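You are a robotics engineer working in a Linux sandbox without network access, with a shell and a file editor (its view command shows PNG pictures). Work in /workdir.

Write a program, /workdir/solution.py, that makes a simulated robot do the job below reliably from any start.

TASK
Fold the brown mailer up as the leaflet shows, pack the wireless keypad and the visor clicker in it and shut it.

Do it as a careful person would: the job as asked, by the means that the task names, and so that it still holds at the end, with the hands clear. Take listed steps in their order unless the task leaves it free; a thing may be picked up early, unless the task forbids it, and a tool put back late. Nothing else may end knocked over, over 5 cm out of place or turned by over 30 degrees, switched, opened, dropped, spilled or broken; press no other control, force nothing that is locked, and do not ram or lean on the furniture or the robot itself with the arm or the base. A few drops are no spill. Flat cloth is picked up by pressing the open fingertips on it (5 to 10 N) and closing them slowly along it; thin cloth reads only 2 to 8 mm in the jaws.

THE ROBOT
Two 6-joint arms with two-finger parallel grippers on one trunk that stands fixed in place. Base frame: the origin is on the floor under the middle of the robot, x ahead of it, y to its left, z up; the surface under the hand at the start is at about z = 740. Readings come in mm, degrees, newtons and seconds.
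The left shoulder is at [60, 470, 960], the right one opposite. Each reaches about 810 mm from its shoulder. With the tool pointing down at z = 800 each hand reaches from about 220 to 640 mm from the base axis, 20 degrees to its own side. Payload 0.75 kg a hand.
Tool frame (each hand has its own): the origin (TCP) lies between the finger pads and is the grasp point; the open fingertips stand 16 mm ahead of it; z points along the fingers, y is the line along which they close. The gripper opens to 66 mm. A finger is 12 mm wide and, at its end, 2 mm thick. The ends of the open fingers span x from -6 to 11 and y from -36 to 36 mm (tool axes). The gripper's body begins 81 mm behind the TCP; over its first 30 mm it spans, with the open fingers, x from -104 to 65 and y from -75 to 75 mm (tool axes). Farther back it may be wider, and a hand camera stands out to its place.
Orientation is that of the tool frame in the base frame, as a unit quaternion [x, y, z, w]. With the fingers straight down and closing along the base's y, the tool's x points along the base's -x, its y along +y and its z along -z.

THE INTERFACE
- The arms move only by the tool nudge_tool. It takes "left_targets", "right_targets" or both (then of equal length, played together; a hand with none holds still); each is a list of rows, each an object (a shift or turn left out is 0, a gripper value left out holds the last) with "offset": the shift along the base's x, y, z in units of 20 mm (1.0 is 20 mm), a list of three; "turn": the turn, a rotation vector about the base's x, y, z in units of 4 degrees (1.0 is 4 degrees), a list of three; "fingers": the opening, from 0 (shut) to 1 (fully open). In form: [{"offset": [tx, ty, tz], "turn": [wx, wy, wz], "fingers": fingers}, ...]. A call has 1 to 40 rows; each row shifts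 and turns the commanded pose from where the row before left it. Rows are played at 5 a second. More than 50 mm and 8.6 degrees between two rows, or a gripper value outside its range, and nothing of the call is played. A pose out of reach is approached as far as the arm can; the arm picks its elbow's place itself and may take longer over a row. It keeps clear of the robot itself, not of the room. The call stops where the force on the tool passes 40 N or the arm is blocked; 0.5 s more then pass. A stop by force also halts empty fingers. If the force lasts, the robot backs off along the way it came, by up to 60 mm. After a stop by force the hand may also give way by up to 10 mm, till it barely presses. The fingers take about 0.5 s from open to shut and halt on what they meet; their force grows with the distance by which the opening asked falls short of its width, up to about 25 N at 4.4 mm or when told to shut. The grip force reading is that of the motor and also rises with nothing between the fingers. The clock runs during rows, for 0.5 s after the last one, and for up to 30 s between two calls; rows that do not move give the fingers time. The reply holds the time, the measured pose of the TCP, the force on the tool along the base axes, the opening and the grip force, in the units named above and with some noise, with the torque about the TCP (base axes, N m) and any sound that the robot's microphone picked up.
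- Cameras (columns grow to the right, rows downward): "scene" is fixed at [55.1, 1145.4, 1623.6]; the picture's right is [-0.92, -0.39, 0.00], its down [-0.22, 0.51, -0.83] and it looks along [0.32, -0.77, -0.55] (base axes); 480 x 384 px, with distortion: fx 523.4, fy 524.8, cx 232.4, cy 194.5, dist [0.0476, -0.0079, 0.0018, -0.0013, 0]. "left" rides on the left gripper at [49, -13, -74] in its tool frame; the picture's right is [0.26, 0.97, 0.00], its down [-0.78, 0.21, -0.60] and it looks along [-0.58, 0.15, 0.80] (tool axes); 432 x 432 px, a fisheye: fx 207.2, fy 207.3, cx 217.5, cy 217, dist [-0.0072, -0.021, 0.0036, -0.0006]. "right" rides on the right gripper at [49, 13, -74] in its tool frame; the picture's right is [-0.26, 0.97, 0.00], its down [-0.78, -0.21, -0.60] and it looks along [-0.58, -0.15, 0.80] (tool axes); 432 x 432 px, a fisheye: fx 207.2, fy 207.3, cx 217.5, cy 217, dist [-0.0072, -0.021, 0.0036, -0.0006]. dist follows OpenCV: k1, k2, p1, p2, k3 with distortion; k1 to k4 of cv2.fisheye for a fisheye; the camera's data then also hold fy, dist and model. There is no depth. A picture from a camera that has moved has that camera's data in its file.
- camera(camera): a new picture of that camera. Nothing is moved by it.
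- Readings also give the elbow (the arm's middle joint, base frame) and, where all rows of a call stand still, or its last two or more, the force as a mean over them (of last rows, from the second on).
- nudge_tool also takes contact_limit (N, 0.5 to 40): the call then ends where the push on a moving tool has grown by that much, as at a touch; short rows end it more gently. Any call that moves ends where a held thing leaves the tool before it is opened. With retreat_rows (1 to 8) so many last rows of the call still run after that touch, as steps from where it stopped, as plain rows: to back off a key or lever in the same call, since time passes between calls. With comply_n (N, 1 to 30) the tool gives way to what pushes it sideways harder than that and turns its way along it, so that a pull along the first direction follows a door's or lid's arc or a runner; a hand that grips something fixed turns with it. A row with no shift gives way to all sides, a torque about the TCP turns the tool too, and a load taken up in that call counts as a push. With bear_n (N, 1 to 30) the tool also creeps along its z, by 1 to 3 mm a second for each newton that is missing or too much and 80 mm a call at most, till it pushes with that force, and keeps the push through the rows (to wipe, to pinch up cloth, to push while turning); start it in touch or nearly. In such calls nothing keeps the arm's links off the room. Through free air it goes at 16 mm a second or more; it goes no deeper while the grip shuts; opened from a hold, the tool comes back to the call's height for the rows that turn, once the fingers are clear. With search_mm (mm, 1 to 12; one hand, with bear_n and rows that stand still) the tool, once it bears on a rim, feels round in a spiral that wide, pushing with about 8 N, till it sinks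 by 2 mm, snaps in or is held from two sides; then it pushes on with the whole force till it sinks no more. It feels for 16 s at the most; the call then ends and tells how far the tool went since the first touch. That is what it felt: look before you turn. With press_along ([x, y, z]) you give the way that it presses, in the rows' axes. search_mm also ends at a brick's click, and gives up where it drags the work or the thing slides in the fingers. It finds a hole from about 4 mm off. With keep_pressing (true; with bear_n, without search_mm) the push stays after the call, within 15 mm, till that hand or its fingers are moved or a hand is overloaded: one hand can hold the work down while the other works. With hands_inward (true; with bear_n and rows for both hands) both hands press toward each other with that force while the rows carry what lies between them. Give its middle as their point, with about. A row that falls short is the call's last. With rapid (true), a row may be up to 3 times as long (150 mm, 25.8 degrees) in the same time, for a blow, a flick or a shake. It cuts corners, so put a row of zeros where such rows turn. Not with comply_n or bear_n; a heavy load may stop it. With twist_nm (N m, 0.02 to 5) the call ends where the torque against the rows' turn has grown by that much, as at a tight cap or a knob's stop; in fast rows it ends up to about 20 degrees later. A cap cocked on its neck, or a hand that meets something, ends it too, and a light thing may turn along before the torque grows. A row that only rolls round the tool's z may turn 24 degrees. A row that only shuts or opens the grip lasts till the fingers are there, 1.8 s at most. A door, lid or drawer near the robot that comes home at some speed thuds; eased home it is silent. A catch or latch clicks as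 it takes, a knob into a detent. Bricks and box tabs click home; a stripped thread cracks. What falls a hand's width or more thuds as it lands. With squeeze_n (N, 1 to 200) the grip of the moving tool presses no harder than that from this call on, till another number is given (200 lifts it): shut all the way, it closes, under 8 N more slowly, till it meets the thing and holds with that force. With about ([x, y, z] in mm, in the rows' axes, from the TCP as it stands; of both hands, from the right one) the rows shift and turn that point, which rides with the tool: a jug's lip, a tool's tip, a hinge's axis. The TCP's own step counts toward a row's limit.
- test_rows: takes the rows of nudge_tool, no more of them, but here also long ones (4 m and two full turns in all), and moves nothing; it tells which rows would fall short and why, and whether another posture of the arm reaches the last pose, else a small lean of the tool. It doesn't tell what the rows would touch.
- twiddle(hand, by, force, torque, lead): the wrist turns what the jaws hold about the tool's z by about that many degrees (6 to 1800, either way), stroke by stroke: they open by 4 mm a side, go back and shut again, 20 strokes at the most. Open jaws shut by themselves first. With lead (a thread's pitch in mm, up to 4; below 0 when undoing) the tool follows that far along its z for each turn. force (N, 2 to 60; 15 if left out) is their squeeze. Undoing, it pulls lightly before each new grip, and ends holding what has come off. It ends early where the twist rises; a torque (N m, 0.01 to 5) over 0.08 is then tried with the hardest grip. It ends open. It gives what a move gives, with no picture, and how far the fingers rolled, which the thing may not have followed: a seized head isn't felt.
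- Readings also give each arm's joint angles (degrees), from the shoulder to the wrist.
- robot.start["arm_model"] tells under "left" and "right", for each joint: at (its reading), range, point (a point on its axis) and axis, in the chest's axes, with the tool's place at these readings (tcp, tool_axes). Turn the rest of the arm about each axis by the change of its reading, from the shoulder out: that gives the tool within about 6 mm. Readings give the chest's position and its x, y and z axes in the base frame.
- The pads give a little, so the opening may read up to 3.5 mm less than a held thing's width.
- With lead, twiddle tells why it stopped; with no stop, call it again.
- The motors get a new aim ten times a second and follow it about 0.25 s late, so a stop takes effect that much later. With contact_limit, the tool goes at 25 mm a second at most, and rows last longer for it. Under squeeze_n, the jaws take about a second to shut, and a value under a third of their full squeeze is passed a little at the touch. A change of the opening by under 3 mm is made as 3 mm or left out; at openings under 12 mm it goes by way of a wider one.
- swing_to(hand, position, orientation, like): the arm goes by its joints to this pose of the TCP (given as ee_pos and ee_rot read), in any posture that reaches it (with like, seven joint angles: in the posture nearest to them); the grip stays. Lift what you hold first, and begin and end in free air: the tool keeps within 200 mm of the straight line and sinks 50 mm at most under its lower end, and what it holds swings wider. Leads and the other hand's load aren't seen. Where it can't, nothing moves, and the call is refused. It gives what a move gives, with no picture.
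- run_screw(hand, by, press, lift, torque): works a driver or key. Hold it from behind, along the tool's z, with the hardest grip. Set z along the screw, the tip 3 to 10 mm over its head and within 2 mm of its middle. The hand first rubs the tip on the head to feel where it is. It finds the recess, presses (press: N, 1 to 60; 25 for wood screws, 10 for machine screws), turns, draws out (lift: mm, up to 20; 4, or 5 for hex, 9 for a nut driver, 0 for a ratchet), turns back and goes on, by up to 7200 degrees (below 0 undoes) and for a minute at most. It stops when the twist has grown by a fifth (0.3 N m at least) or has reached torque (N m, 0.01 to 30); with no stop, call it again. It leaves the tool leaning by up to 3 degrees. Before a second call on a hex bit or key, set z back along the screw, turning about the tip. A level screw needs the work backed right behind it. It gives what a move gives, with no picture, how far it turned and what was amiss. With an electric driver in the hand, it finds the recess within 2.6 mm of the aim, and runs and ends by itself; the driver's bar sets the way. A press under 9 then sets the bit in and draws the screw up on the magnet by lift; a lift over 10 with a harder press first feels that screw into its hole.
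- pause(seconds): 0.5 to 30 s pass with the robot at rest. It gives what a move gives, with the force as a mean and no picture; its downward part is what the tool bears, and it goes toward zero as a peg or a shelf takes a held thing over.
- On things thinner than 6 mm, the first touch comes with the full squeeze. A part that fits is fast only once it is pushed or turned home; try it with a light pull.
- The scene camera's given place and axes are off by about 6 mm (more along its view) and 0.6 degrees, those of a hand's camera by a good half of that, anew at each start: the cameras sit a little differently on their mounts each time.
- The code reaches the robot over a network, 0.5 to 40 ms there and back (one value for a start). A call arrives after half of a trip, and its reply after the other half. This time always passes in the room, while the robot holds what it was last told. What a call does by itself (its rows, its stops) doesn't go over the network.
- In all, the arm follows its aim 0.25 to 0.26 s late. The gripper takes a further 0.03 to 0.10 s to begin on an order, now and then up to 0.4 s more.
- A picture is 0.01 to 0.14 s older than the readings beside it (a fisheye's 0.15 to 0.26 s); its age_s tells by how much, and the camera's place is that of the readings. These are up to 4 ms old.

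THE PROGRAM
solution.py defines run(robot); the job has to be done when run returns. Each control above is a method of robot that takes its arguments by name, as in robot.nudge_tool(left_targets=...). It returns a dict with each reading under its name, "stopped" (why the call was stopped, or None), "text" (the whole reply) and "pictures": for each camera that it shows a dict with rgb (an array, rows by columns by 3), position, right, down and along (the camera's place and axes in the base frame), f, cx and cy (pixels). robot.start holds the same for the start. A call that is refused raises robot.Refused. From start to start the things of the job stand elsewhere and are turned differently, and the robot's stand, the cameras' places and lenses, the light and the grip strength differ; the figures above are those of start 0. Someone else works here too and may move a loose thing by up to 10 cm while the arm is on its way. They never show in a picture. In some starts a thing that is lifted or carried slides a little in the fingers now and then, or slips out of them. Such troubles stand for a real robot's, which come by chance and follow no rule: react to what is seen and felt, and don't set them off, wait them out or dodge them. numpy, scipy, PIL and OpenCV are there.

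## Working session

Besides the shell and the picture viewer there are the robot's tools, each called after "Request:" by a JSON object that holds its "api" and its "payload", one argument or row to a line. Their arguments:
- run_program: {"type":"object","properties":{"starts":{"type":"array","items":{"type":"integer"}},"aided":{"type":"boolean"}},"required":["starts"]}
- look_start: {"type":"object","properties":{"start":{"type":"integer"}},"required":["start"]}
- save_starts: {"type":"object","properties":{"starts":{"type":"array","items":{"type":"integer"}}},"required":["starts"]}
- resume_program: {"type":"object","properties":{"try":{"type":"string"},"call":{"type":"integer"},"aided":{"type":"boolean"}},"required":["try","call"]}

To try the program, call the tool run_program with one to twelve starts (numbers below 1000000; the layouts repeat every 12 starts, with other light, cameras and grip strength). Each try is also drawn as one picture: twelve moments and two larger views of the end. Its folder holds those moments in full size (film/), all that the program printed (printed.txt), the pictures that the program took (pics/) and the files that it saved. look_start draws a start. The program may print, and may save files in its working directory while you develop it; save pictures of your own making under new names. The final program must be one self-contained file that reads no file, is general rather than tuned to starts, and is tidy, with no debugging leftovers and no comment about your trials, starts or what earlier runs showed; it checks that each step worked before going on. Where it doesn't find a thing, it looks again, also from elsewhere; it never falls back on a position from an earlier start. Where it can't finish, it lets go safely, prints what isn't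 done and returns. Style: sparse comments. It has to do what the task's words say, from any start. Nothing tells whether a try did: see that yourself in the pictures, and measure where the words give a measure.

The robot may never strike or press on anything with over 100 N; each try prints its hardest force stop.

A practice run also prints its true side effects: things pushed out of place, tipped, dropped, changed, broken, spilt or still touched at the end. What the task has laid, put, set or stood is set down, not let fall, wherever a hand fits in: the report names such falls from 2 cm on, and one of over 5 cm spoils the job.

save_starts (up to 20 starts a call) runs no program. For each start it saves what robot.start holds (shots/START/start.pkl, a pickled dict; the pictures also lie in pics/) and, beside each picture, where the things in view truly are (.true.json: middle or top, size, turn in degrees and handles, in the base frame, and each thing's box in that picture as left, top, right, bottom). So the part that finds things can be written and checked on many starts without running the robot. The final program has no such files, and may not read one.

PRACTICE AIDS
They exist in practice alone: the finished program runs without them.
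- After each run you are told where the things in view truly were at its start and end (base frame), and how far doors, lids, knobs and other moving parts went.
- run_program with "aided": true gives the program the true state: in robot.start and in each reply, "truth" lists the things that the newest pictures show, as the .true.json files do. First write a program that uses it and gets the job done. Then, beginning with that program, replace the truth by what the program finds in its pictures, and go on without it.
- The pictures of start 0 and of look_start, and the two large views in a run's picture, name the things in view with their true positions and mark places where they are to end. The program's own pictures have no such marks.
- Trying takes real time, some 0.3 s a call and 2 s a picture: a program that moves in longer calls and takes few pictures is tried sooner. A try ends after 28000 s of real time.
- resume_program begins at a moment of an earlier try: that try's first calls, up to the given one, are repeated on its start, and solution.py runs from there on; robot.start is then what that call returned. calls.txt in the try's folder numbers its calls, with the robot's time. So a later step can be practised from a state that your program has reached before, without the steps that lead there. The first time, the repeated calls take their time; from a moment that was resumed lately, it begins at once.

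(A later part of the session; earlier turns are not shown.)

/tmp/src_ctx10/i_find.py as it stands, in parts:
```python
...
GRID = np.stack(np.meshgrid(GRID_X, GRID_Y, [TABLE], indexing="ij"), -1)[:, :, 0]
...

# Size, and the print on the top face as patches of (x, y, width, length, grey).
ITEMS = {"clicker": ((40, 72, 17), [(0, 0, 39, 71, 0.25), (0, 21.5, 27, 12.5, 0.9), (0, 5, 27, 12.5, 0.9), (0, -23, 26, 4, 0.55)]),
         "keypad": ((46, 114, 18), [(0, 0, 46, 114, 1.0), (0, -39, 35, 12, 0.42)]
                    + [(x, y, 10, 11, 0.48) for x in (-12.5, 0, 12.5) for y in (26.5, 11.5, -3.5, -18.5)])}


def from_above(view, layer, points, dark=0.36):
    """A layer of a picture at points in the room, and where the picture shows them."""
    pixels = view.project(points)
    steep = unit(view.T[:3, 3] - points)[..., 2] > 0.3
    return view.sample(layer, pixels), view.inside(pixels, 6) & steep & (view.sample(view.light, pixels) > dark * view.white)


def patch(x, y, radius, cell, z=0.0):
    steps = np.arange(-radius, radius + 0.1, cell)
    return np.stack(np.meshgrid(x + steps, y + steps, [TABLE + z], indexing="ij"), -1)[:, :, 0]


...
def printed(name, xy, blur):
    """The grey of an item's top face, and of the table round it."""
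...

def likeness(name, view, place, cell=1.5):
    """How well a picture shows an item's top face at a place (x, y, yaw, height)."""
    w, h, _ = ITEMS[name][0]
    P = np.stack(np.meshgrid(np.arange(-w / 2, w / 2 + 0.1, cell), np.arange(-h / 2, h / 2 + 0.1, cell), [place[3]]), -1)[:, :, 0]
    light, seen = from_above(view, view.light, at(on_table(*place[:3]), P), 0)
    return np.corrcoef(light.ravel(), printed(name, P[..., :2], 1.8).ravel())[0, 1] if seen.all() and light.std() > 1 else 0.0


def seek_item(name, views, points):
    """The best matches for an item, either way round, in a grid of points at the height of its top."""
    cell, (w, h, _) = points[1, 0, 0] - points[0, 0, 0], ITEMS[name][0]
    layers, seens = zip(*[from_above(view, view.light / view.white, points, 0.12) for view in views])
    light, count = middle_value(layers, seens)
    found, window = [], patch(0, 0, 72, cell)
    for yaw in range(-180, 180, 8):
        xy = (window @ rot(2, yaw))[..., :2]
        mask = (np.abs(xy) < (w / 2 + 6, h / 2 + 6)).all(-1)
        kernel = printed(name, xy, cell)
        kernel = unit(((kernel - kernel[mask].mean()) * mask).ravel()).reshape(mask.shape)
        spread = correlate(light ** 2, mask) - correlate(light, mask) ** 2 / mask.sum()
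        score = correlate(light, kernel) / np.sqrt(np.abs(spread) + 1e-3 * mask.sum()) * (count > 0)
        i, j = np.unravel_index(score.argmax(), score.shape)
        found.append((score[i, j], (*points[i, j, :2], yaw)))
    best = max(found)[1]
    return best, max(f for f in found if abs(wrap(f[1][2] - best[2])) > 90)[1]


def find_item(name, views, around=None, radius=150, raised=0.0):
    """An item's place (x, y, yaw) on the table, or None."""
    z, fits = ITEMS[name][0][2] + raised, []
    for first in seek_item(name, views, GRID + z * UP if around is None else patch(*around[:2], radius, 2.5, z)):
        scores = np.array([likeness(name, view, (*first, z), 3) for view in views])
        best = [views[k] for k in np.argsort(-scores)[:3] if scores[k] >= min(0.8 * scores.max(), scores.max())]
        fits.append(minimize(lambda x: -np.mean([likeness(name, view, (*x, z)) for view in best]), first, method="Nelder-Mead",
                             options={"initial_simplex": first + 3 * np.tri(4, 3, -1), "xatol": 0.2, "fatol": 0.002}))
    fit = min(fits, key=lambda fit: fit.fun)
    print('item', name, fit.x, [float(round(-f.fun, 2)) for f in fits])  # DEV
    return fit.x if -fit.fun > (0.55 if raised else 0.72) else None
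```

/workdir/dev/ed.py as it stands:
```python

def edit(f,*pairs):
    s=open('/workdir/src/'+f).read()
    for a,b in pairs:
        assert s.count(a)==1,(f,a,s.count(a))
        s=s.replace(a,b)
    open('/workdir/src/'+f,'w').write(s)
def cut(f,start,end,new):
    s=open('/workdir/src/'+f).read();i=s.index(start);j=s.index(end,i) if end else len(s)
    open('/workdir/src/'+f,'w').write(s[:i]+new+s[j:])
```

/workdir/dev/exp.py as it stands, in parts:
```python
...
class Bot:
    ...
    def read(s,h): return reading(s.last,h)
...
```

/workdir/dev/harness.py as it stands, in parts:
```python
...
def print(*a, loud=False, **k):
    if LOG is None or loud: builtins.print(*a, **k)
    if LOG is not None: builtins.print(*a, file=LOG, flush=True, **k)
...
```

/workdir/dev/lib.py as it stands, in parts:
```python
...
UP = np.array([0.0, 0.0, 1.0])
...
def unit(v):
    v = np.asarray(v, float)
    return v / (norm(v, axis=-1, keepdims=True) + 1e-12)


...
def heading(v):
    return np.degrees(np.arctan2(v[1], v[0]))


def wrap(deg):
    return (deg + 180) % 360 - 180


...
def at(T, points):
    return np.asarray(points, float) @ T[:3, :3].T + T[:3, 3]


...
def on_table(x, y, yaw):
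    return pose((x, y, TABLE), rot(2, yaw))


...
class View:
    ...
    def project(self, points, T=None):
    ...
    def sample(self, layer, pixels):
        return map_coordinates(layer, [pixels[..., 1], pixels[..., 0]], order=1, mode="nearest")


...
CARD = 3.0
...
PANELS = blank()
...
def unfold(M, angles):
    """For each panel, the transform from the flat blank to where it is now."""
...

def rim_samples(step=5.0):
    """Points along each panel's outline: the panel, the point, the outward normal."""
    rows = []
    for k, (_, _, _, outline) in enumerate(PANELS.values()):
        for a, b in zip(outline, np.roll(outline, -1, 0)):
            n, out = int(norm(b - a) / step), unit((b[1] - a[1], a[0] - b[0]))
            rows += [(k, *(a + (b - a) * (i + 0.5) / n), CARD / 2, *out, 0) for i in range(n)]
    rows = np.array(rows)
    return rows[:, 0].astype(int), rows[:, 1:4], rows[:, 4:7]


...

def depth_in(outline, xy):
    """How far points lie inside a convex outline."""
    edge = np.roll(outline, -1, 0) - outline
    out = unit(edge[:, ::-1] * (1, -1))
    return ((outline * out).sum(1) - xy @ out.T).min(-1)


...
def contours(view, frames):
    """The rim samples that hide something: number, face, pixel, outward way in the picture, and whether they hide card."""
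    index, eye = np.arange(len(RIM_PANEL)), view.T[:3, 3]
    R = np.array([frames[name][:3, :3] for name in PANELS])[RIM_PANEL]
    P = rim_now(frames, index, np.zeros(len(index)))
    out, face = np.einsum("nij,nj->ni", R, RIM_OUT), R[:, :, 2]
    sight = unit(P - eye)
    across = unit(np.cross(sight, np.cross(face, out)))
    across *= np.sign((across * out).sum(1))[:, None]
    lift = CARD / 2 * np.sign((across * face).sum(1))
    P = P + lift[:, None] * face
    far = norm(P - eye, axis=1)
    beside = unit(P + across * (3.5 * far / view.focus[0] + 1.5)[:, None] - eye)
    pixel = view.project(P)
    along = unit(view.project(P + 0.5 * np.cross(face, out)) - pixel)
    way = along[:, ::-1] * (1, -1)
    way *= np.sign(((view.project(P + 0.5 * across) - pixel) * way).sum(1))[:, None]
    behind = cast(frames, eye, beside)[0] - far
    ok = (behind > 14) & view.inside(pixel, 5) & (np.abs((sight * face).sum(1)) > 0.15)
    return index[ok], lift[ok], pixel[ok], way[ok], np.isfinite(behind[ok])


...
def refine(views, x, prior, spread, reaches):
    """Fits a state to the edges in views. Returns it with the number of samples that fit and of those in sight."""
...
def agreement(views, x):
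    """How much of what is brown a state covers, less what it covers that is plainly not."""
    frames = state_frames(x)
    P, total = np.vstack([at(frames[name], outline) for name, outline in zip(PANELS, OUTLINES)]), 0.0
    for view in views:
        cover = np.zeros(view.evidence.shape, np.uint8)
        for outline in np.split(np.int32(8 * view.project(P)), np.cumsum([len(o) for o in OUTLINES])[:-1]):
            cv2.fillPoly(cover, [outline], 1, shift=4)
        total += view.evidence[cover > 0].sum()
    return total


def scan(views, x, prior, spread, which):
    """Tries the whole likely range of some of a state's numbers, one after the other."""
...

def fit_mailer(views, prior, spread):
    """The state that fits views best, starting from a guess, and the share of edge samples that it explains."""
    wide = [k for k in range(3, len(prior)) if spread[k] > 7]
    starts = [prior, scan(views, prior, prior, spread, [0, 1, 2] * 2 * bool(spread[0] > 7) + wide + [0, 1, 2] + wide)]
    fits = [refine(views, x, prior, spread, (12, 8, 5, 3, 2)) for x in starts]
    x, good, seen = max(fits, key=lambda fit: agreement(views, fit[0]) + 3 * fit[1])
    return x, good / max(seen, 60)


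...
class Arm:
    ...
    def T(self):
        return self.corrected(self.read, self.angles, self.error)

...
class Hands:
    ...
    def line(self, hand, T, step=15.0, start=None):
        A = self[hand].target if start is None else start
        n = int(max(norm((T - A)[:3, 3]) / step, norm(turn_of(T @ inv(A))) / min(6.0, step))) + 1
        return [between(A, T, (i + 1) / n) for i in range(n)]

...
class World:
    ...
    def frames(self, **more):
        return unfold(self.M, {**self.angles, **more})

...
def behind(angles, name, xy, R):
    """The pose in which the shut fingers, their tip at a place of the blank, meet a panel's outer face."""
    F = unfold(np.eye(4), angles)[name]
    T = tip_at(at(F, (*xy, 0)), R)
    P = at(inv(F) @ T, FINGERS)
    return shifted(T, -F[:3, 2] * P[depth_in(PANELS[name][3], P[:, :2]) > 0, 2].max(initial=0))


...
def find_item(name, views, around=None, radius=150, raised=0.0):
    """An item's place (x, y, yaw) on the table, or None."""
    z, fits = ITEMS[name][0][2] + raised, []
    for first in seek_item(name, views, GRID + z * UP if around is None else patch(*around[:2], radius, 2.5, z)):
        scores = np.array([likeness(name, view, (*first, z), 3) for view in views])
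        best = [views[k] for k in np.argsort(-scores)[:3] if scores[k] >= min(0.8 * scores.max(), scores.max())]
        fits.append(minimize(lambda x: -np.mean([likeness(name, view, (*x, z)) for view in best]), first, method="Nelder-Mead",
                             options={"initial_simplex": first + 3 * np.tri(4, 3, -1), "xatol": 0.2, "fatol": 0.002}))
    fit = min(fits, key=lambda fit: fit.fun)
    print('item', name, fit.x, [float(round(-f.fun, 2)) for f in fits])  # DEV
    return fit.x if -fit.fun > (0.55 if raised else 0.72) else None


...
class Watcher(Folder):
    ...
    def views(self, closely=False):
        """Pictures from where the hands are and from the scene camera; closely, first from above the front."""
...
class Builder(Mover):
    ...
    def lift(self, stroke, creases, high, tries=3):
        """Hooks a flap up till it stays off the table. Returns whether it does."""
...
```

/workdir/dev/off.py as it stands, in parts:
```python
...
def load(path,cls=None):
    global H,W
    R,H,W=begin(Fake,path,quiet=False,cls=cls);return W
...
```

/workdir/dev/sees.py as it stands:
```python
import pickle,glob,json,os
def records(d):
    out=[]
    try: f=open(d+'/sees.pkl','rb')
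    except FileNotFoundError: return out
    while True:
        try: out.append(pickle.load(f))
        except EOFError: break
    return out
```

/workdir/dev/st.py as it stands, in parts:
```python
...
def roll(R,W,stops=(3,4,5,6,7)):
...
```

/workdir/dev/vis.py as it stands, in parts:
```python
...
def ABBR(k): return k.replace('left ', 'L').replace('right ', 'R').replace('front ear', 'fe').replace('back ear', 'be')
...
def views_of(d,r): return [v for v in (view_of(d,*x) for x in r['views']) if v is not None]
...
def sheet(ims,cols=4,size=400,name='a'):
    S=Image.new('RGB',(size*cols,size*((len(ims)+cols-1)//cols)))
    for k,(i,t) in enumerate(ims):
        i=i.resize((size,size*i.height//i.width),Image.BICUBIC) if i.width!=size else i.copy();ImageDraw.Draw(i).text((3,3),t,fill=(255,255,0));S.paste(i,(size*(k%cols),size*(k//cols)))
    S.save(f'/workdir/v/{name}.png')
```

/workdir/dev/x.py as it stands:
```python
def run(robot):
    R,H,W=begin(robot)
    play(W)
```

```bash
cd /workdir && cat > /tmp/e.py <<'E'
exec(open('dev/ed.py').read())
cut('i_find.py','# Size, and the print','\n\ndef from_above','''# Size, and the print on the top face as patches of (x, y, width, length, grey).
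ITEMS = {"clicker": ((40, 72, 17), [(0, 0, 39, 71, 0.25), (0, 21.5, 27, 12.5, 0.9), (0, 5, 27, 12.5, 0.9), (0, -23, 26, 4, 0.55)]),
         "keypad": ((46, 114, 18), [(0, 0, 46, 114, 1.0), (0, 45.5, 30, 5, 0.75), (0, -39, 35, 12, 0.22), (0, -39, 22, 5.5, 0.7)]
                    + [(x, y, *key) for x in (-12.5, 0, 12.5) for y in (26.7, 11.7, -3.3, -18.3) for key in ((10, 11, 0.22), (4.5, 6.5, 0.75))])}
LEAST_LIKENESS = {"clicker": 0.73, "keypad": 0.57}
''')
cut('i_find.py','def likeness','def seek_item','''def likeness(name, view, place, cell=1.5):
    """How well a picture shows an item's print at a place (x, y, yaw, height), whatever shadows lie on it."""
    P = np.stack(np.meshgrid(*[np.arange(2 - n / 2, n / 2 - 1.9, cell) for n in ITEMS[name][0][:2]], [place[3]]), -1)[:, :, 0]
    light, seen = from_above(view, view.light, at(on_table(*place[:3]), P), 0)
    a, b = [gaussian_filter(grey, 1 / cell) / gaussian_filter(grey, 14 / cell) for grey in (light + 5, printed(name, P[..., :2], 1.5))]
    return np.corrcoef(a.ravel(), b.ravel())[0, 1] if seen.all() and light.std() > 1 else 0.0


''')
edit('i_find.py',('(0.55 if raised else 0.72)','LEAST_LIKENESS[name]'))
E
python3 /tmp/e.py; python3 dev/mk.py dev/x.py; cat > /tmp/a.py <<'E'
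exec(open('/workdir/dev/vis.py').read())
for d in sorted(glob.glob('/workdir/runs/066_start*')):
    out=[]
    for r in records(d):
        if r['tag'] in('see_inside',):
          V=[v for v in views_of(d,r) if v.camera!='scene']
          v=min(V,key=lambda v:norm(v.T[:3,3]-r['got'][0][:3,3]))
          for name,full in (('keypad','wireless keypad'),('clicker','visor clicker')):
            t=r['items'].get(full);P=r['G']@on_table(*t['centre'][:2],t['yaw'])
            inside=norm(P[:2,3]-r['got'][0][:2,3])<70
            x=find_item(name,[v],r['got'][0][:2,3],90,CARD)
            print('   ',d[-2:],r['n'],name,v.camera,inside,None if x is None else np.r_[x[:2]-P[:2,3],wrap(x[2]-heading(P[:,0]))])
E
timeout 550 python3 /tmp/a.py | paste - - | cut -c1-170 | head -70
```

```text
item keypad [315.6  58.4  91.4] [0.17, 0.35]	    72 1079 keypad left False None
item clicker [346.2  29.1 180.1] [0.96, 0.69]	    72 1079 clicker left True [ 1.   1.8 -1. ]
item keypad [294.4  70.   91.6] [0.23, 0.26]	    72 1091 keypad left False None
item clicker [310.3   3.   -2.6] [0.87, 0.64]	    72 1091 clicker left True [ -0.9 -24.2 178.2]
item keypad [359.3 -14.8  -0.6] [0.87, 0.26]	    72 1122 keypad right True [-0.   1.8 -0.8]
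item clicker [426.3 -63.6  83.4] [0.58, 0.62]	    72 1122 clicker right True None
item keypad [369.7  21.2  86.5] [0.2, 0.38]	    73 1327 keypad left False None
item clicker [ 403.9  -10.4 -183.1] [0.96, 0.93]	    73 1327 clicker left True [ 0.2  1.1 -1. ]
item keypad [352.4  20.9  84.9] [0.29, 0.27]	    73 1341 keypad left False None
item clicker [370.4  -8.7 176.2] [0.61, 0.91]	    73 1341 clicker left True [ 0.8  1.7 -0.7]
item keypad [415.2 -49.1  -3.1] [0.84, 0.34]	    73 1393 keypad right True [-0.4  0.3 -0.1]
item clicker [370.2  -7.7 177.2] [0.71, 0.8]	    73 1393 clicker right True [2.5 2.7 0.2]
item keypad [ 429.3 -108.1  -85.1] [0.23, 0.2]	    74 908 keypad left False None
item clicker [ 398.4   -2.2 -182.1] [0.97, 0.94]	    74 908 clicker left True [ 1.3  0.8 -0. ]
item keypad [ 413.3 -111.5  -83.7] [0.23, 0.18]	    74 919 keypad left False None
item clicker [364.9  -0.9 177. ] [0.62, 0.95]	    74 919 clicker left True [0.9 2.  0. ]
item keypad [412.2 -37.   -1.3] [0.84, 0.37]	    74 954 keypad right True [ 0.2 -0.1  0.7]
item clicker [ 365.1   -1.2 -181.8] [0.85, 0.91]	    74 954 clicker right True [1.  1.7 1.3]
item keypad [379.   30.3 179.8] [0.2, 0.43]	    76 789 keypad left False None
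item clicker [347.3  29.9 179.5] [0.95, 0.69]	    76 789 clicker left True [-0.6  0.5 -0.3]
item keypad [289.9  62.7  79.9] [0.24, 0.35]	    76 802 keypad left False None
item clicker [ 307.8   32.5 -180.8] [0.92, 0.95]	    76 802 clicker left True [-1.2  0.8 -0.6]
item keypad [363.1 -10.2   0.2] [0.86, 0.23]	    76 837 keypad right True [0.3 0.3 0.4]
item clicker [ 310.1   33.6 -179.4] [0.77, 0.69]	    76 837 clicker right True [1.1 2.  0.8]
item keypad [314.2 -81.4  84.1] [0.27, 0.25]	    77 1003 keypad left False None
item clicker [347.4  27.4 180. ] [0.94, 0.66]	    77 1003 clicker left True [-1.  -0.4  0.5]
item keypad [308.4 -32.9 -21.8] [0.17, 0.25]	    77 1016 keypad left False None
item clicker [ 313.6   28.3 -180.8] [0.93, 0.96]	    77 1016 clicker left True [-1.9  0.2  0.7]
item keypad [363.3 -13.    0.4] [0.82, 0.35]	    77 1047 keypad right True [-0.8  0.3  0.9]
item clicker [ 315.6   29.8 -180.2] [0.87, 0.79]	    77 1047 clicker right True [0.1 1.7 1.3]
item keypad [315.1  56.3  91.2] [0.15, 0.32]	    80 898 keypad left False None
item clicker [345.4  23.3 180.8] [0.96, 0.69]	    80 898 clicker left True [-0.2  0.5  0.1]
item keypad [289.   53.5  85.5] [0.23, 0.31]	    80 910 keypad left False None
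item clicker [ 305.6   23.6 -177. ] [0.89, 0.95]	    80 910 clicker left True [-1.   1.2  0.4]
item keypad [318.9  70.4  94.3] [0.34, 0.3]	    80 962 keypad right False None
item clicker [ 306.8   26.3 -178.5] [0.91, 0.71]	    80 962 clicker right True [ 0.2  4.  -1.2]
item keypad [298.3  67.2  70.3] [0.26, 0.24]	    80 967 keypad right False None
item clicker [ 310.4   20.6 -177.3] [0.85, 0.87]	    80 967 clicker right True [ 3.8 -1.8  0. ]
item keypad [293.9 -69.3  91.9] [0.28, 0.34]	    80 972 keypad right False None
item clicker [ 304.5   20.9 -178. ] [0.88, 0.96]	    80 972 clicker right True [-2.1 -1.5 -0.6]
item keypad [ 307.4   55.5 -100.3] [0.23, 0.2]	    80 977 keypad right False None
item clicker [ 305.5   26.6 -177.5] [0.89, 0.95]	    80 977 clicker right True [-1.1  4.3 -0.1]
item keypad [319.4  70.4  93.8] [0.34, 0.3]	    80 1025 keypad right False None
item clicker [ 306.8   26.  -178.8] [0.9, 0.7]	    80 1025 clicker right True [ 0.2  3.6 -1.4]
item keypad [299.8  64.2  80.9] [0.26, 0.16]	    80 1030 keypad right False None
item clicker [ 310.7   20.5 -177.1] [0.86, 0.87]	    80 1030 clicker right True [ 4.1 -1.9  0.3]
item keypad [294.1 -68.7  92.5] [0.3, 0.36]	    80 1035 keypad right False None
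item clicker [ 304.6   21.6 -178.3] [0.89, 0.96]	    80 1035 clicker right True [-2.  -0.8 -0.9]
item keypad [307.3  55.8 -99.9] [0.23, 0.21]	    80 1040 keypad right False None
item clicker [ 305.    27.5 -177.1] [0.89, 0.94]	    80 1040 clicker right True [-1.6  5.2  0.3]
item keypad [318.6  70.4  95. ] [0.34, 0.31]	    80 1088 keypad right False None
item clicker [ 306.6   26.6 -178.9] [0.91, 0.7]	    80 1088 clicker right True [ 0.   4.3 -1.6]
item keypad [355.7  63.4 -94.1] [0.26, 0.31]	    80 1093 keypad right False None
item clicker [311.3  -5.8   1.9] [0.86, 0.85]	    80 1093 clicker right True [  4.7 -28.1 179.2]
item keypad [293.7 -67.9  93.3] [0.3, 0.34]	    80 1098 keypad right False None
item clicker [ 304.3   22.4 -177.6] [0.89, 0.96]	    80 1098 clicker right True [-2.3  0.1 -0.2]
item keypad [307.6  54.5 -99.5] [0.22, 0.21]	    80 1103 keypad right False None
item clicker [ 305.3   26.6 -177.2] [0.89, 0.94]	    80 1103 clicker right True [-1.3  4.3  0.1]
item keypad [318.9  69.9  94.7] [0.33, 0.3]	    80 1151 keypad right False None
item clicker [ 306.7   26.  -178.2] [0.92, 0.72]	    80 1151 clicker right True [ 0.1  3.7 -0.9]
item keypad [297.5  67.5  69.1] [0.26, 0.21]	    80 1156 keypad right False None
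item clicker [310.3  -5.1   1.6] [0.88, 0.88]	    80 1156 clicker right True [  3.7 -27.4 179. ]
item keypad [293.2 -69.3  92.8] [0.3, 0.33]	    80 1161 keypad right False None
item clicker [ 304.    21.1 -177.6] [0.88, 0.96]	    80 1161 clicker right True [-2.6 -1.3 -0.3]
item keypad [308.1  55.5 -98.9] [0.23, 0.22]	    80 1166 keypad right False None
item clicker [ 305.9   27.1 -177.5] [0.9, 0.94]	    80 1166 clicker right True [-0.7  4.8 -0.1]
item keypad [318.2  69.9  94.3] [0.32, 0.29]	    80 1214 keypad right False None
item clicker [ 306.6   26.6 -178.1] [0.91, 0.7]	    80 1214 clicker right True [-0.   4.2 -0.7]
item keypad [297.7  66.3  69.9] [0.28, 0.25]	    80 1219 keypad right False None
item clicker [ 309.7   19.8 -177.6] [0.87, 0.88]	    80 1219 clicker right True [ 3.1 -2.6 -0.3]
```

```bash
cd /workdir && cat > /tmp/a.py <<'E'
exec(open('/workdir/dev/vis.py').read())
data=pickle.load(open('/tmp/items.pkl','rb'))
def mk(sig,hp,inset,blur=1.5,pw=1):
    def f(name, view, place, cell=1.5):
        w, h, _ = ITEMS[name][0]
        P = np.stack(np.meshgrid(np.arange(-w / 2+inset, w / 2-inset + 0.1, cell), np.arange(-h / 2+inset, h / 2-inset + 0.1, cell), [place[3]]), -1)[:, :, 0]
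        light, seen = from_above(view, view.light, at(on_table(*place[:3]), P), 0)
        a,b=[gaussian_filter(x,sig/cell)/(gaussian_filter(x,hp/cell)**pw if hp else 1) for x in (light+5,printed(name,P[...,:2],blur))]
        return np.corrcoef(a.ravel(),b.ravel())[0,1] if seen.all() and light.std()>1 else 0.
    return f
def ev(f,tag):
    name='clicker';s=[];fl=[]
    for _,st,n,v,x,z,dist,sc in [x for x in data if x[0]==name and x[7]>.83]:
        opt=lambda x0:-minimize(lambda x:-f(name,v,(*x,z)),x0,method='Nelder-Mead',options={"initial_simplex": x0 + 3 * np.tri(4, 3, -1), "xatol": 0.3, "fatol": 0.004}).fun
        s.append(opt(x));fl.append(opt(np.r_[at(on_table(*x),(0,26.5,0))[:2],x[2]+180]))
    print(tag,np.percentile(s,[0,10,50])*100,'margin',np.percentile(np.subtract(s,fl),[0,5,10,25,50])*100,flush=True)
for a in ((1,0,0),(1,0,2),(1,14,2),(1,14,0),(1,25,2),(1,14,2,1.5,.6)): ev(mk(*a),a)
ITEMS['clicker'][1][3]=(0,-23,27,5,.6)
for a in ((1,14,2),): ev(mk(*a),a)
E
timeout 550 python3 /tmp/a.py
```

```text
(1, 0, 0) [85.2 87.7 90.5] margin [0.5 0.9 1.3 2.6 4.8]
(1, 0, 2) [87.8 91.3 94.7] margin [1.1 1.7 2.1 3.  4.5]
(1, 14, 2) [84.9 88.2 93.3] margin [-1.5  1.   2.2  4.8  7.4]
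(1, 14, 0) [74.9 79.4 84.9] margin [-7.7 -6.5 -4.5 -1.6  4.2]
(1, 25, 2) [85.6 89.4 93.7] margin [0.8 2.  2.3 4.4 6.5]
(1, 14, 2, 1.5, 0.6) [86.2 89.7 93.9] margin [0.  1.6 2.1 4.1 6.3]
(1, 14, 2) [85.2 88.  93. ] margin [ 1.9  5.   5.9  8.1 10.7]
```

```bash
cd /workdir && cat > /tmp/e.py <<'E'
exec(open('dev/ed.py').read())
edit('i_find.py',('(0, -23, 26, 4, 0.55)','(0, -23, 27, 5, 0.63)'),('14 / cell','17 / cell'),
('''LEAST_LIKENESS = {"clicker": 0.73, "keypad": 0.57}
''','''LEAST_LIKENESS = {"clicker": 0.73, "keypad": 0.57}
MIDDLE_OF_KEYS = {"clicker": 13.25, "keypad": 4.2}
'''),
('''    return best, max(f for f in found if abs(wrap(f[1][2] - best[2])) > 90)[1]
''','''    turned = (*at(on_table(*best), (0, 2 * MIDDLE_OF_KEYS[name], 0))[:2], best[2] + 180)
    return best, turned, max(f for f in found if abs(wrap(f[1][2] - best[2])) > 45)[1]
'''))
E
python3 /tmp/e.py; python3 dev/mk.py dev/x.py; cat > /tmp/a.py <<'E'
exec(open('/workdir/dev/vis.py').read())
for d in sorted(glob.glob('/workdir/runs/066_start*')):
    out=[]
    for r in records(d):
        if r['tag'] in('see_inside',):
          V=[v for v in views_of(d,r) if v.camera!='scene']
          v=min(V,key=lambda v:norm(v.T[:3,3]-r['got'][0][:3,3]))
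          for name,full in (('clicker','visor clicker'),):
            t=r['items'].get(full);P=r['G']@on_table(*t['centre'][:2],t['yaw'])
            inside=norm(P[:2,3]-r['got'][0][:2,3])<70
            x=find_item(name,[v],r['got'][0][:2,3],90,CARD)
            print('   ',d[-2:],r['n'],name,v.camera,inside,None if x is None else np.r_[x[:2]-P[:2,3],wrap(x[2]-heading(P[:,0]))])
E
timeout 550 python3 /tmp/a.py | paste - - | cut -c1-170 | awk '{ $1="";$2=""; print }' | grep -v " 80 .*right True \[ *-\?[0-9]\.[0-9]* \+-\?[0-9]\."
```

```text
  [346.3 29.1 179.6] [0.97, 0.88, 0.67] 72 1079 clicker left True [ 1.1 1.8 -1.6]
  [311.7 29.2 177.7] [0.82, 0.89, 0.61] 72 1091 clicker left True [ 0.5 2. -1.5]
  [426.7 -63.8 82.1] [0.59, 0.46, 0.59] 72 1122 clicker right True None
  [ 403.8 -10.4 -182.9] [0.96, 0.89, 0.89] 73 1327 clicker left True [ 0.1 1.1 -0.9]
  [368.8 -34.9 -3.4] [0.59, 0.66, 0.8] 73 1341 clicker left True [ -0.8 -24.5 179.6]
  [370.5 -7.7 177.1] [0.68, 0.81, 0.81] 73 1393 clicker right True [2.9 2.7 0.2]
  [ 398.3 -2.2 -182. ] [0.98, 0.91, 0.91] 74 908 clicker left True [1.3 0.8 0.1]
  [363.6 -27.4 -2.2] [0.6, 0.66, 0.82] 74 919 clicker left True [ -0.4 -24.5 -179.1]
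  [365.2 -1.2 178.4] [0.82, 0.92, 0.92] 74 954 clicker right True [1.1 1.7 1.5]
  [347.4 29.9 179.1] [0.96, 0.88, 0.68] 76 789 clicker left True [-0.6 0.5 -0.7]
  [ 307.9 32.5 -180.5] [0.96, 0.88, 0.88] 76 802 clicker left True [-1.1 0.9 -0.3]
  [ 310. 33.5 -179.5] [0.78, 0.67, 0.67] 76 837 clicker right True [1.1 1.9 0.7]
  [347.4 27.4 179.9] [0.95, 0.89, 0.64] 77 1003 clicker left True [-1.1 -0.4 0.4]
  [ 313.7 28.4 -180.9] [0.9, 0.97, 0.97] 77 1016 clicker left True [-1.8 0.3 0.6]
  [ 315.6 29.8 -180.2] [0.88, 0.78, 0.78] 77 1047 clicker right True [0.1 1.7 1.3]
  [345.5 23.3 180.4] [0.97, 0.88, 0.68] 80 898 clicker left True [-0.1 0.5 -0.3]
  [ 305.7 23.6 -177.1] [0.86, 0.96, 0.96] 80 910 clicker left True [-0.8 1.3 0.2]
  [344.4 27.1 180.2] [0.97, 0.88, 0.68] 81 945 clicker left True [ 0.1 1.6 -0.1]
  [309.2 24.3 179.7] [0.85, 0.95, 0.95] 81 960 clicker left True [-0.2 1.9 -0.5]
  [ 310.1 26.4 -181. ] [0.81, 0.7, 0.7] 81 998 clicker right True [ 1.8 4. -0.2]
  [343.9 28.4 179.9] [0.96, 0.87, 0.65] 83 1024 clicker left True [ 0.7 -0.1 0.5]
  [305.7 28.9 179.6] [0.87, 0.97, 0.97] 83 1040 clicker left True [-0.4 0.1 0.2]
  [ 306.7 29.5 -178.4] [0.81, 0.7, 0.7] 83 1075 clicker right True [0.5 0.6 2.2]
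```

```bash
cd /workdir && cat > /tmp/e.py <<'E'
exec(open('dev/ed.py').read())
edit('i_find.py',
('''    turned = (*at(on_table(*best), (0, 2 * MIDDLE_OF_KEYS[name], 0))[:2], best[2] + 180)
    return best, turned, max(f for f in found if abs(wrap(f[1][2] - best[2])) > 45)[1]
''','''    return [best] + [max(f for f in found if low < abs(wrap(f[1][2] - best[2])) <= low + 90)[1] for low in (40, 130)]
'''))
cut('i_find.py','def find_item',None,'''def find_item(name, views, around=None, radius=150, raised=0.0):
    """An item's place (x, y, yaw) on the table, or None."""
    z = ITEMS[name][0][2] + raised

    def fitted(first):
        scores = np.array([likeness(name, view, (*first, z), 3) for view in views])
        best = [views[k] for k in np.argsort(-scores)[:3] if scores[k] >= min(0.8 * scores.max(), scores.max())]
        fit = minimize(lambda x: -np.mean([likeness(name, view, (*x, z)) for view in best]), first, method="Nelder-Mead",
                       options={"initial_simplex": first + 3 * np.tri(4, 3, -1), "xatol": 0.2, "fatol": 0.002})
        return -fit.fun, tuple(fit.x)

    score, place = max(map(fitted, seek_item(name, views, GRID + z * UP if around is None else patch(*around[:2], radius, 2.5, z))))
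    turned = (*at(on_table(*place), (0, 2 * MIDDLE_OF_KEYS[name], 0))[:2], place[2] + 180)
    score, place = max((score, place), fitted(turned))
    print('item', name, np.array(place), round(score, 2))  # DEV
    return place if score > LEAST_LIKENESS[name] else None
''')
E
python3 /tmp/e.py; python3 dev/mk.py dev/x.py; sed -i 's/np.r_\[x\[:2\]-P/np.r_[np.array(x[:2])-P/' /tmp/a.py
timeout 550 python3 /tmp/a.py | paste - - | cut -c1-170 | awk '{ $1="";$2=""; print }' | grep -v "True \[ *-\?[0-5]\.[0-9]* \+-\?[0-5]\."
```

```text
  [ 310.6 31.9 -179.9] 0.7 72 1122 clicker right True None
  [ 305.5 28.3 -177. ] 0.95 80 1229 clicker right True [-1.1 6. 0.4]
```

```bash
cd /workdir && cat > /tmp/a.py <<'E'
exec(open('/workdir/dev/vis.py').read())
ims=[]
for s in (72,81,83):
    d=f'/workdir/runs/066_start{s}'
    r=[r for r in records(d) if r['tag']=='shut'and r['free']!=()]
    r=[x for x in r if x['stale'].get('lid',0)>88][0]
    a={**r['stale'],**r['true']};print(s,r['n'],{ABBR(k):round(v) for k,v in a.items()})
    F=unfold(r['trueM'],a)['lid']
    for v in views_of(d,r)[:3]:
        Q=np.stack(np.meshgrid(np.arange(-100,100,.5),np.arange(250,100,-.5),[0]),-1)[:,:,0]
        px=v.project(at(F,Q));im=np.stack([v.sample(v.rgb[...,k].astype(float),px) for k in range(3)],-1)
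        im=Image.fromarray(np.uint8(np.clip(im,0,255)));Dr=ImageDraw.Draw(im)
        for yy in range(110,250,10): Dr.line([(0,(250-yy)*2),(8,(250-yy)*2)],fill=(255,0,0));Dr.text((9,(250-yy)*2-5),str(yy),fill=(255,0,0))
        for xx in range(-80,81,20): Dr.line([((xx+100)*2,0),((xx+100)*2,8)],fill=(255,0,0))
        Dr.rectangle([(23*2,23*2),(177*2,132.5*2)],outline=(0,255,0))
        ims.append((im,f'     {s} {v.camera}'))
sheet(ims,3,400)
E
timeout 550 python3 /tmp/a.py
```

```text
72 1305 {'Rbe': 90, 'Router': 90, 'Rtop': 92, 'Rinner': 87, 'Rwing': 89, 'back': 91, 'Rfe': 90, 'lid': 92, 'front': 89, 'Lfe': 90, 'Louter': 90, 'Ltop': 94, 'tuck': 88, 'Lbe': 90, 'Linner': 86, 'Lwing': 89}
81 1191 {'Rinner': 88, 'Rtop': 92, 'Louter': 90, 'Ltop': 93, 'Router': 90, 'Linner': 86, 'Rbe': 90, 'Lbe': 90, 'Lfe': 90, 'Rfe': 90, 'back': 91, 'front': 89, 'Rwing': 89, 'Lwing': 89, 'lid': 92, 'tuck': 88}
83 1265 {'Rtop': 92, 'Router': 90, 'Rbe': 90, 'Rinner': 88, 'Rfe': 90, 'Rwing': 89, 'Lbe': 90, 'Linner': 85, 'Lwing': 89, 'back': 91, 'Ltop': 94, 'lid': 92, 'front': 89, 'Louter': 90, 'tuck': 88, 'Lfe': 90}
```

View /workdir/v/a.png

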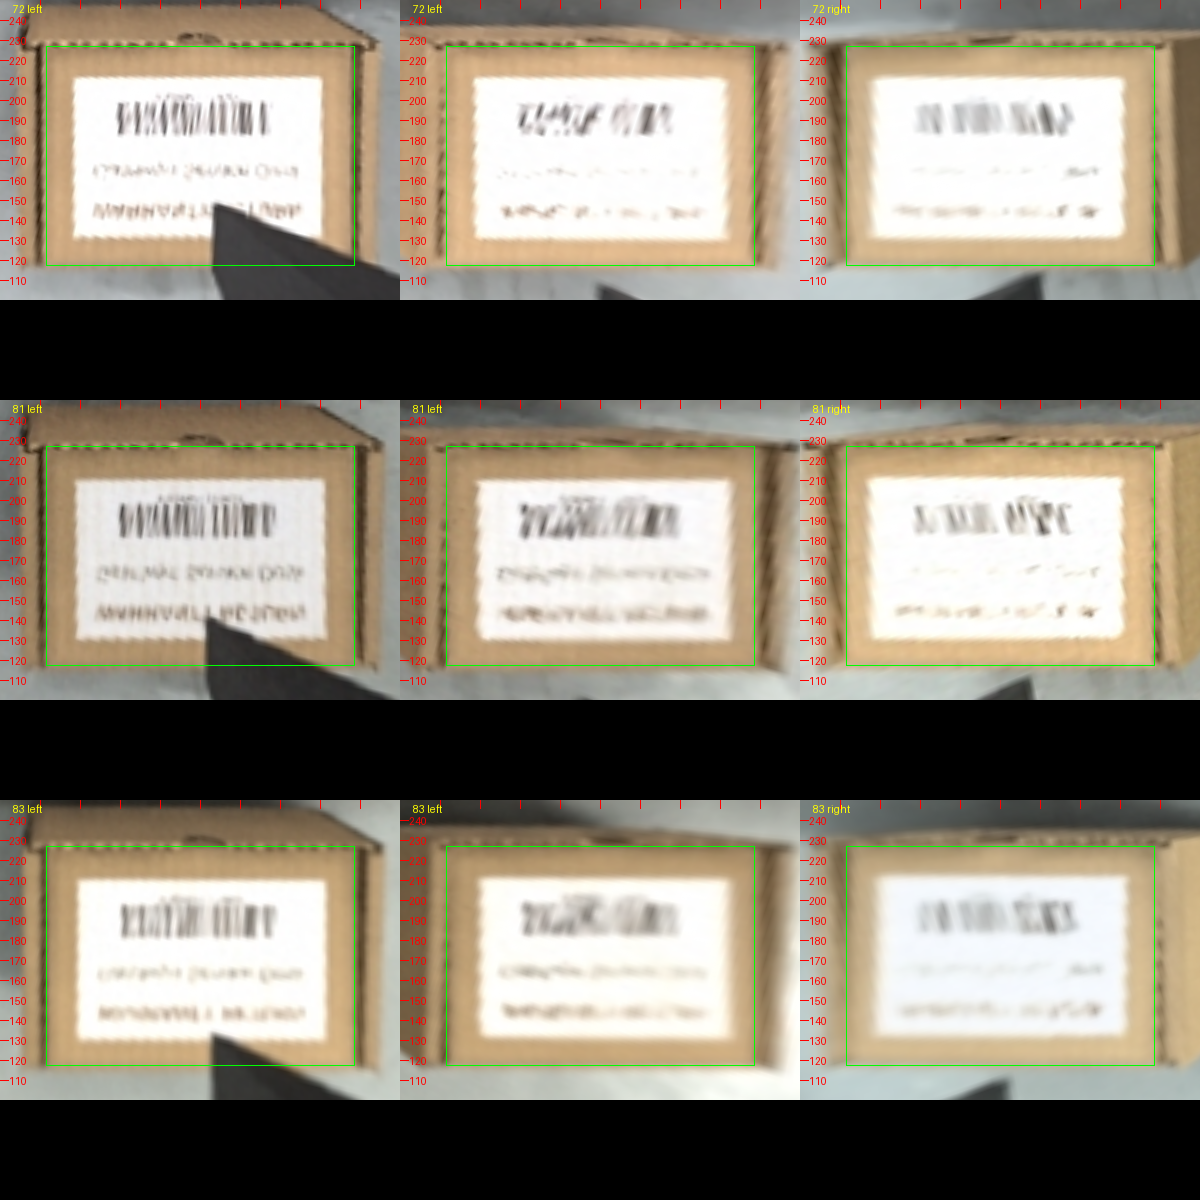

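```bash
cd /workdir && cat > /tmp/e.py <<'E'
exec(open('dev/ed.py').read())
cut('b_model.py','def rim_samples','def depth_in','''LABEL = np.array([(-62, 131.5), (-62, 211.5), (62, 211.5), (62, 131.5)])  # white, on the lid's outer face; a hole in the brown


def rim_samples(step=5.0):
    """Points along each panel's outline and the label's: the panel, the point, the outward normal, and if it is the label's."""
    rows = []
    for k, outline in [*enumerate(panel[3] for panel in PANELS.values()), (list(PANELS).index("lid"), LABEL)]:
        for a, b in zip(outline, np.roll(outline, -1, 0)):
            n, out = int(norm(b - a) / step), unit((b[1] - a[1], a[0] - b[0]))
            rows += [(k, *(a + (b - a) * (i + 0.5) / n), CARD / 2, *out, 0, outline is LABEL) for i in range(n)]
    rows = np.array(rows)
    return rows[:, 0].astype(int), rows[:, 1:4], rows[:, 4:7], rows[:, 7] > 0


RIM_PANEL, RIM_POINT, RIM_OUT, ON_LABEL = rim_samples()


''')
edit('c_fit.py',
('''    lift = CARD / 2 * np.sign((across * face).sum(1))
''','''    lift = CARD / 2 * np.where(ON_LABEL, -1, np.sign((across * face).sum(1)))
'''),
('''    ok = (behind > 14) & view.inside(pixel, 5) & (np.abs((sight * face).sum(1)) > 0.15)
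    return index[ok], lift[ok], pixel[ok], way[ok], np.isfinite(behind[ok])
''','''    facing = (sight * face).sum(1)
    ok = np.where(ON_LABEL, (behind > -8) & (facing > 0.25), (behind > 14) & (np.abs(facing) > 0.15)) & view.inside(pixel, 5)
    return index[ok], lift[ok], pixel[ok], way[ok], (np.isfinite(behind) & ~ON_LABEL)[ok]
'''),
('''        total += view.evidence''','''        if at(inv(frames["lid"]), view.T[:3, 3])[2] < 0:
            cv2.fillPoly(cover, [np.int32(8 * view.project(at(frames["lid"], np.c_[LABEL, np.zeros(4)])))], 0, shift=4)
        total += view.evidence'''))
cut('c_fit.py','def fit_mailer',None,'''def fit_mailer(views, priors, spread):
    """The state that fits views best, starting from each of some guesses, and the share of edge samples that it explains."""
    wide = [k for k in range(3, len(spread)) if spread[k] > 7]
    which = [0, 1, 2] * 2 * bool(spread[0] > 7) + wide + [0, 1, 2] + wide
    fits = [refine(views, x, prior, spread, (12, 8, 5, 3, 2)) for prior in priors for x in (prior, scan(views, prior, prior, spread, which))]
    x, good, seen = max(fits, key=lambda fit: agreement(views, fit[0]) + 3 * fit[1])
    return x, good / max(seen, 60)
''')
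E
python3 /tmp/e.py; grep -n "fit_mailer" -r src dev/*.py | grep -v lib.py
```

```text
src/c_fit.py:132:def fit_mailer(views, priors, spread):
src/j_look.py:109:        fits = [fit_mailer(views, self.state, spread)]
src/j_look.py:111:            fits += [fit_mailer(views, np.r_[guess_blank(view)[1], flat], spread) for view in views]
src/j_look.py:126:        x, share = fit_mailer(views, self.state, np.r_[5, 5, 2.5, creases])
src/j_look.py:129:                x, share = max((x, share), fit_mailer(views, self.state, spread), key=lambda fit: fit[1])
dev/dry.py:42:fit_mailer=lambda views,prior,spread: (prior,.8)
dev/harness_old.py:58:        W.M, _, share = fit_mailer([v for v in V if v.camera != 'scene'], M, W.angles, reaches=(6, 3, 2)); D = inv(M) @ W.M
dev/vt.py:18:        t=time.time();V=prepare(d,r,table,things);t1=time.time();prior=vec(r['M'],r['angles']);x,share=fit_mailer(V,prior,spreads(r['free']))
```

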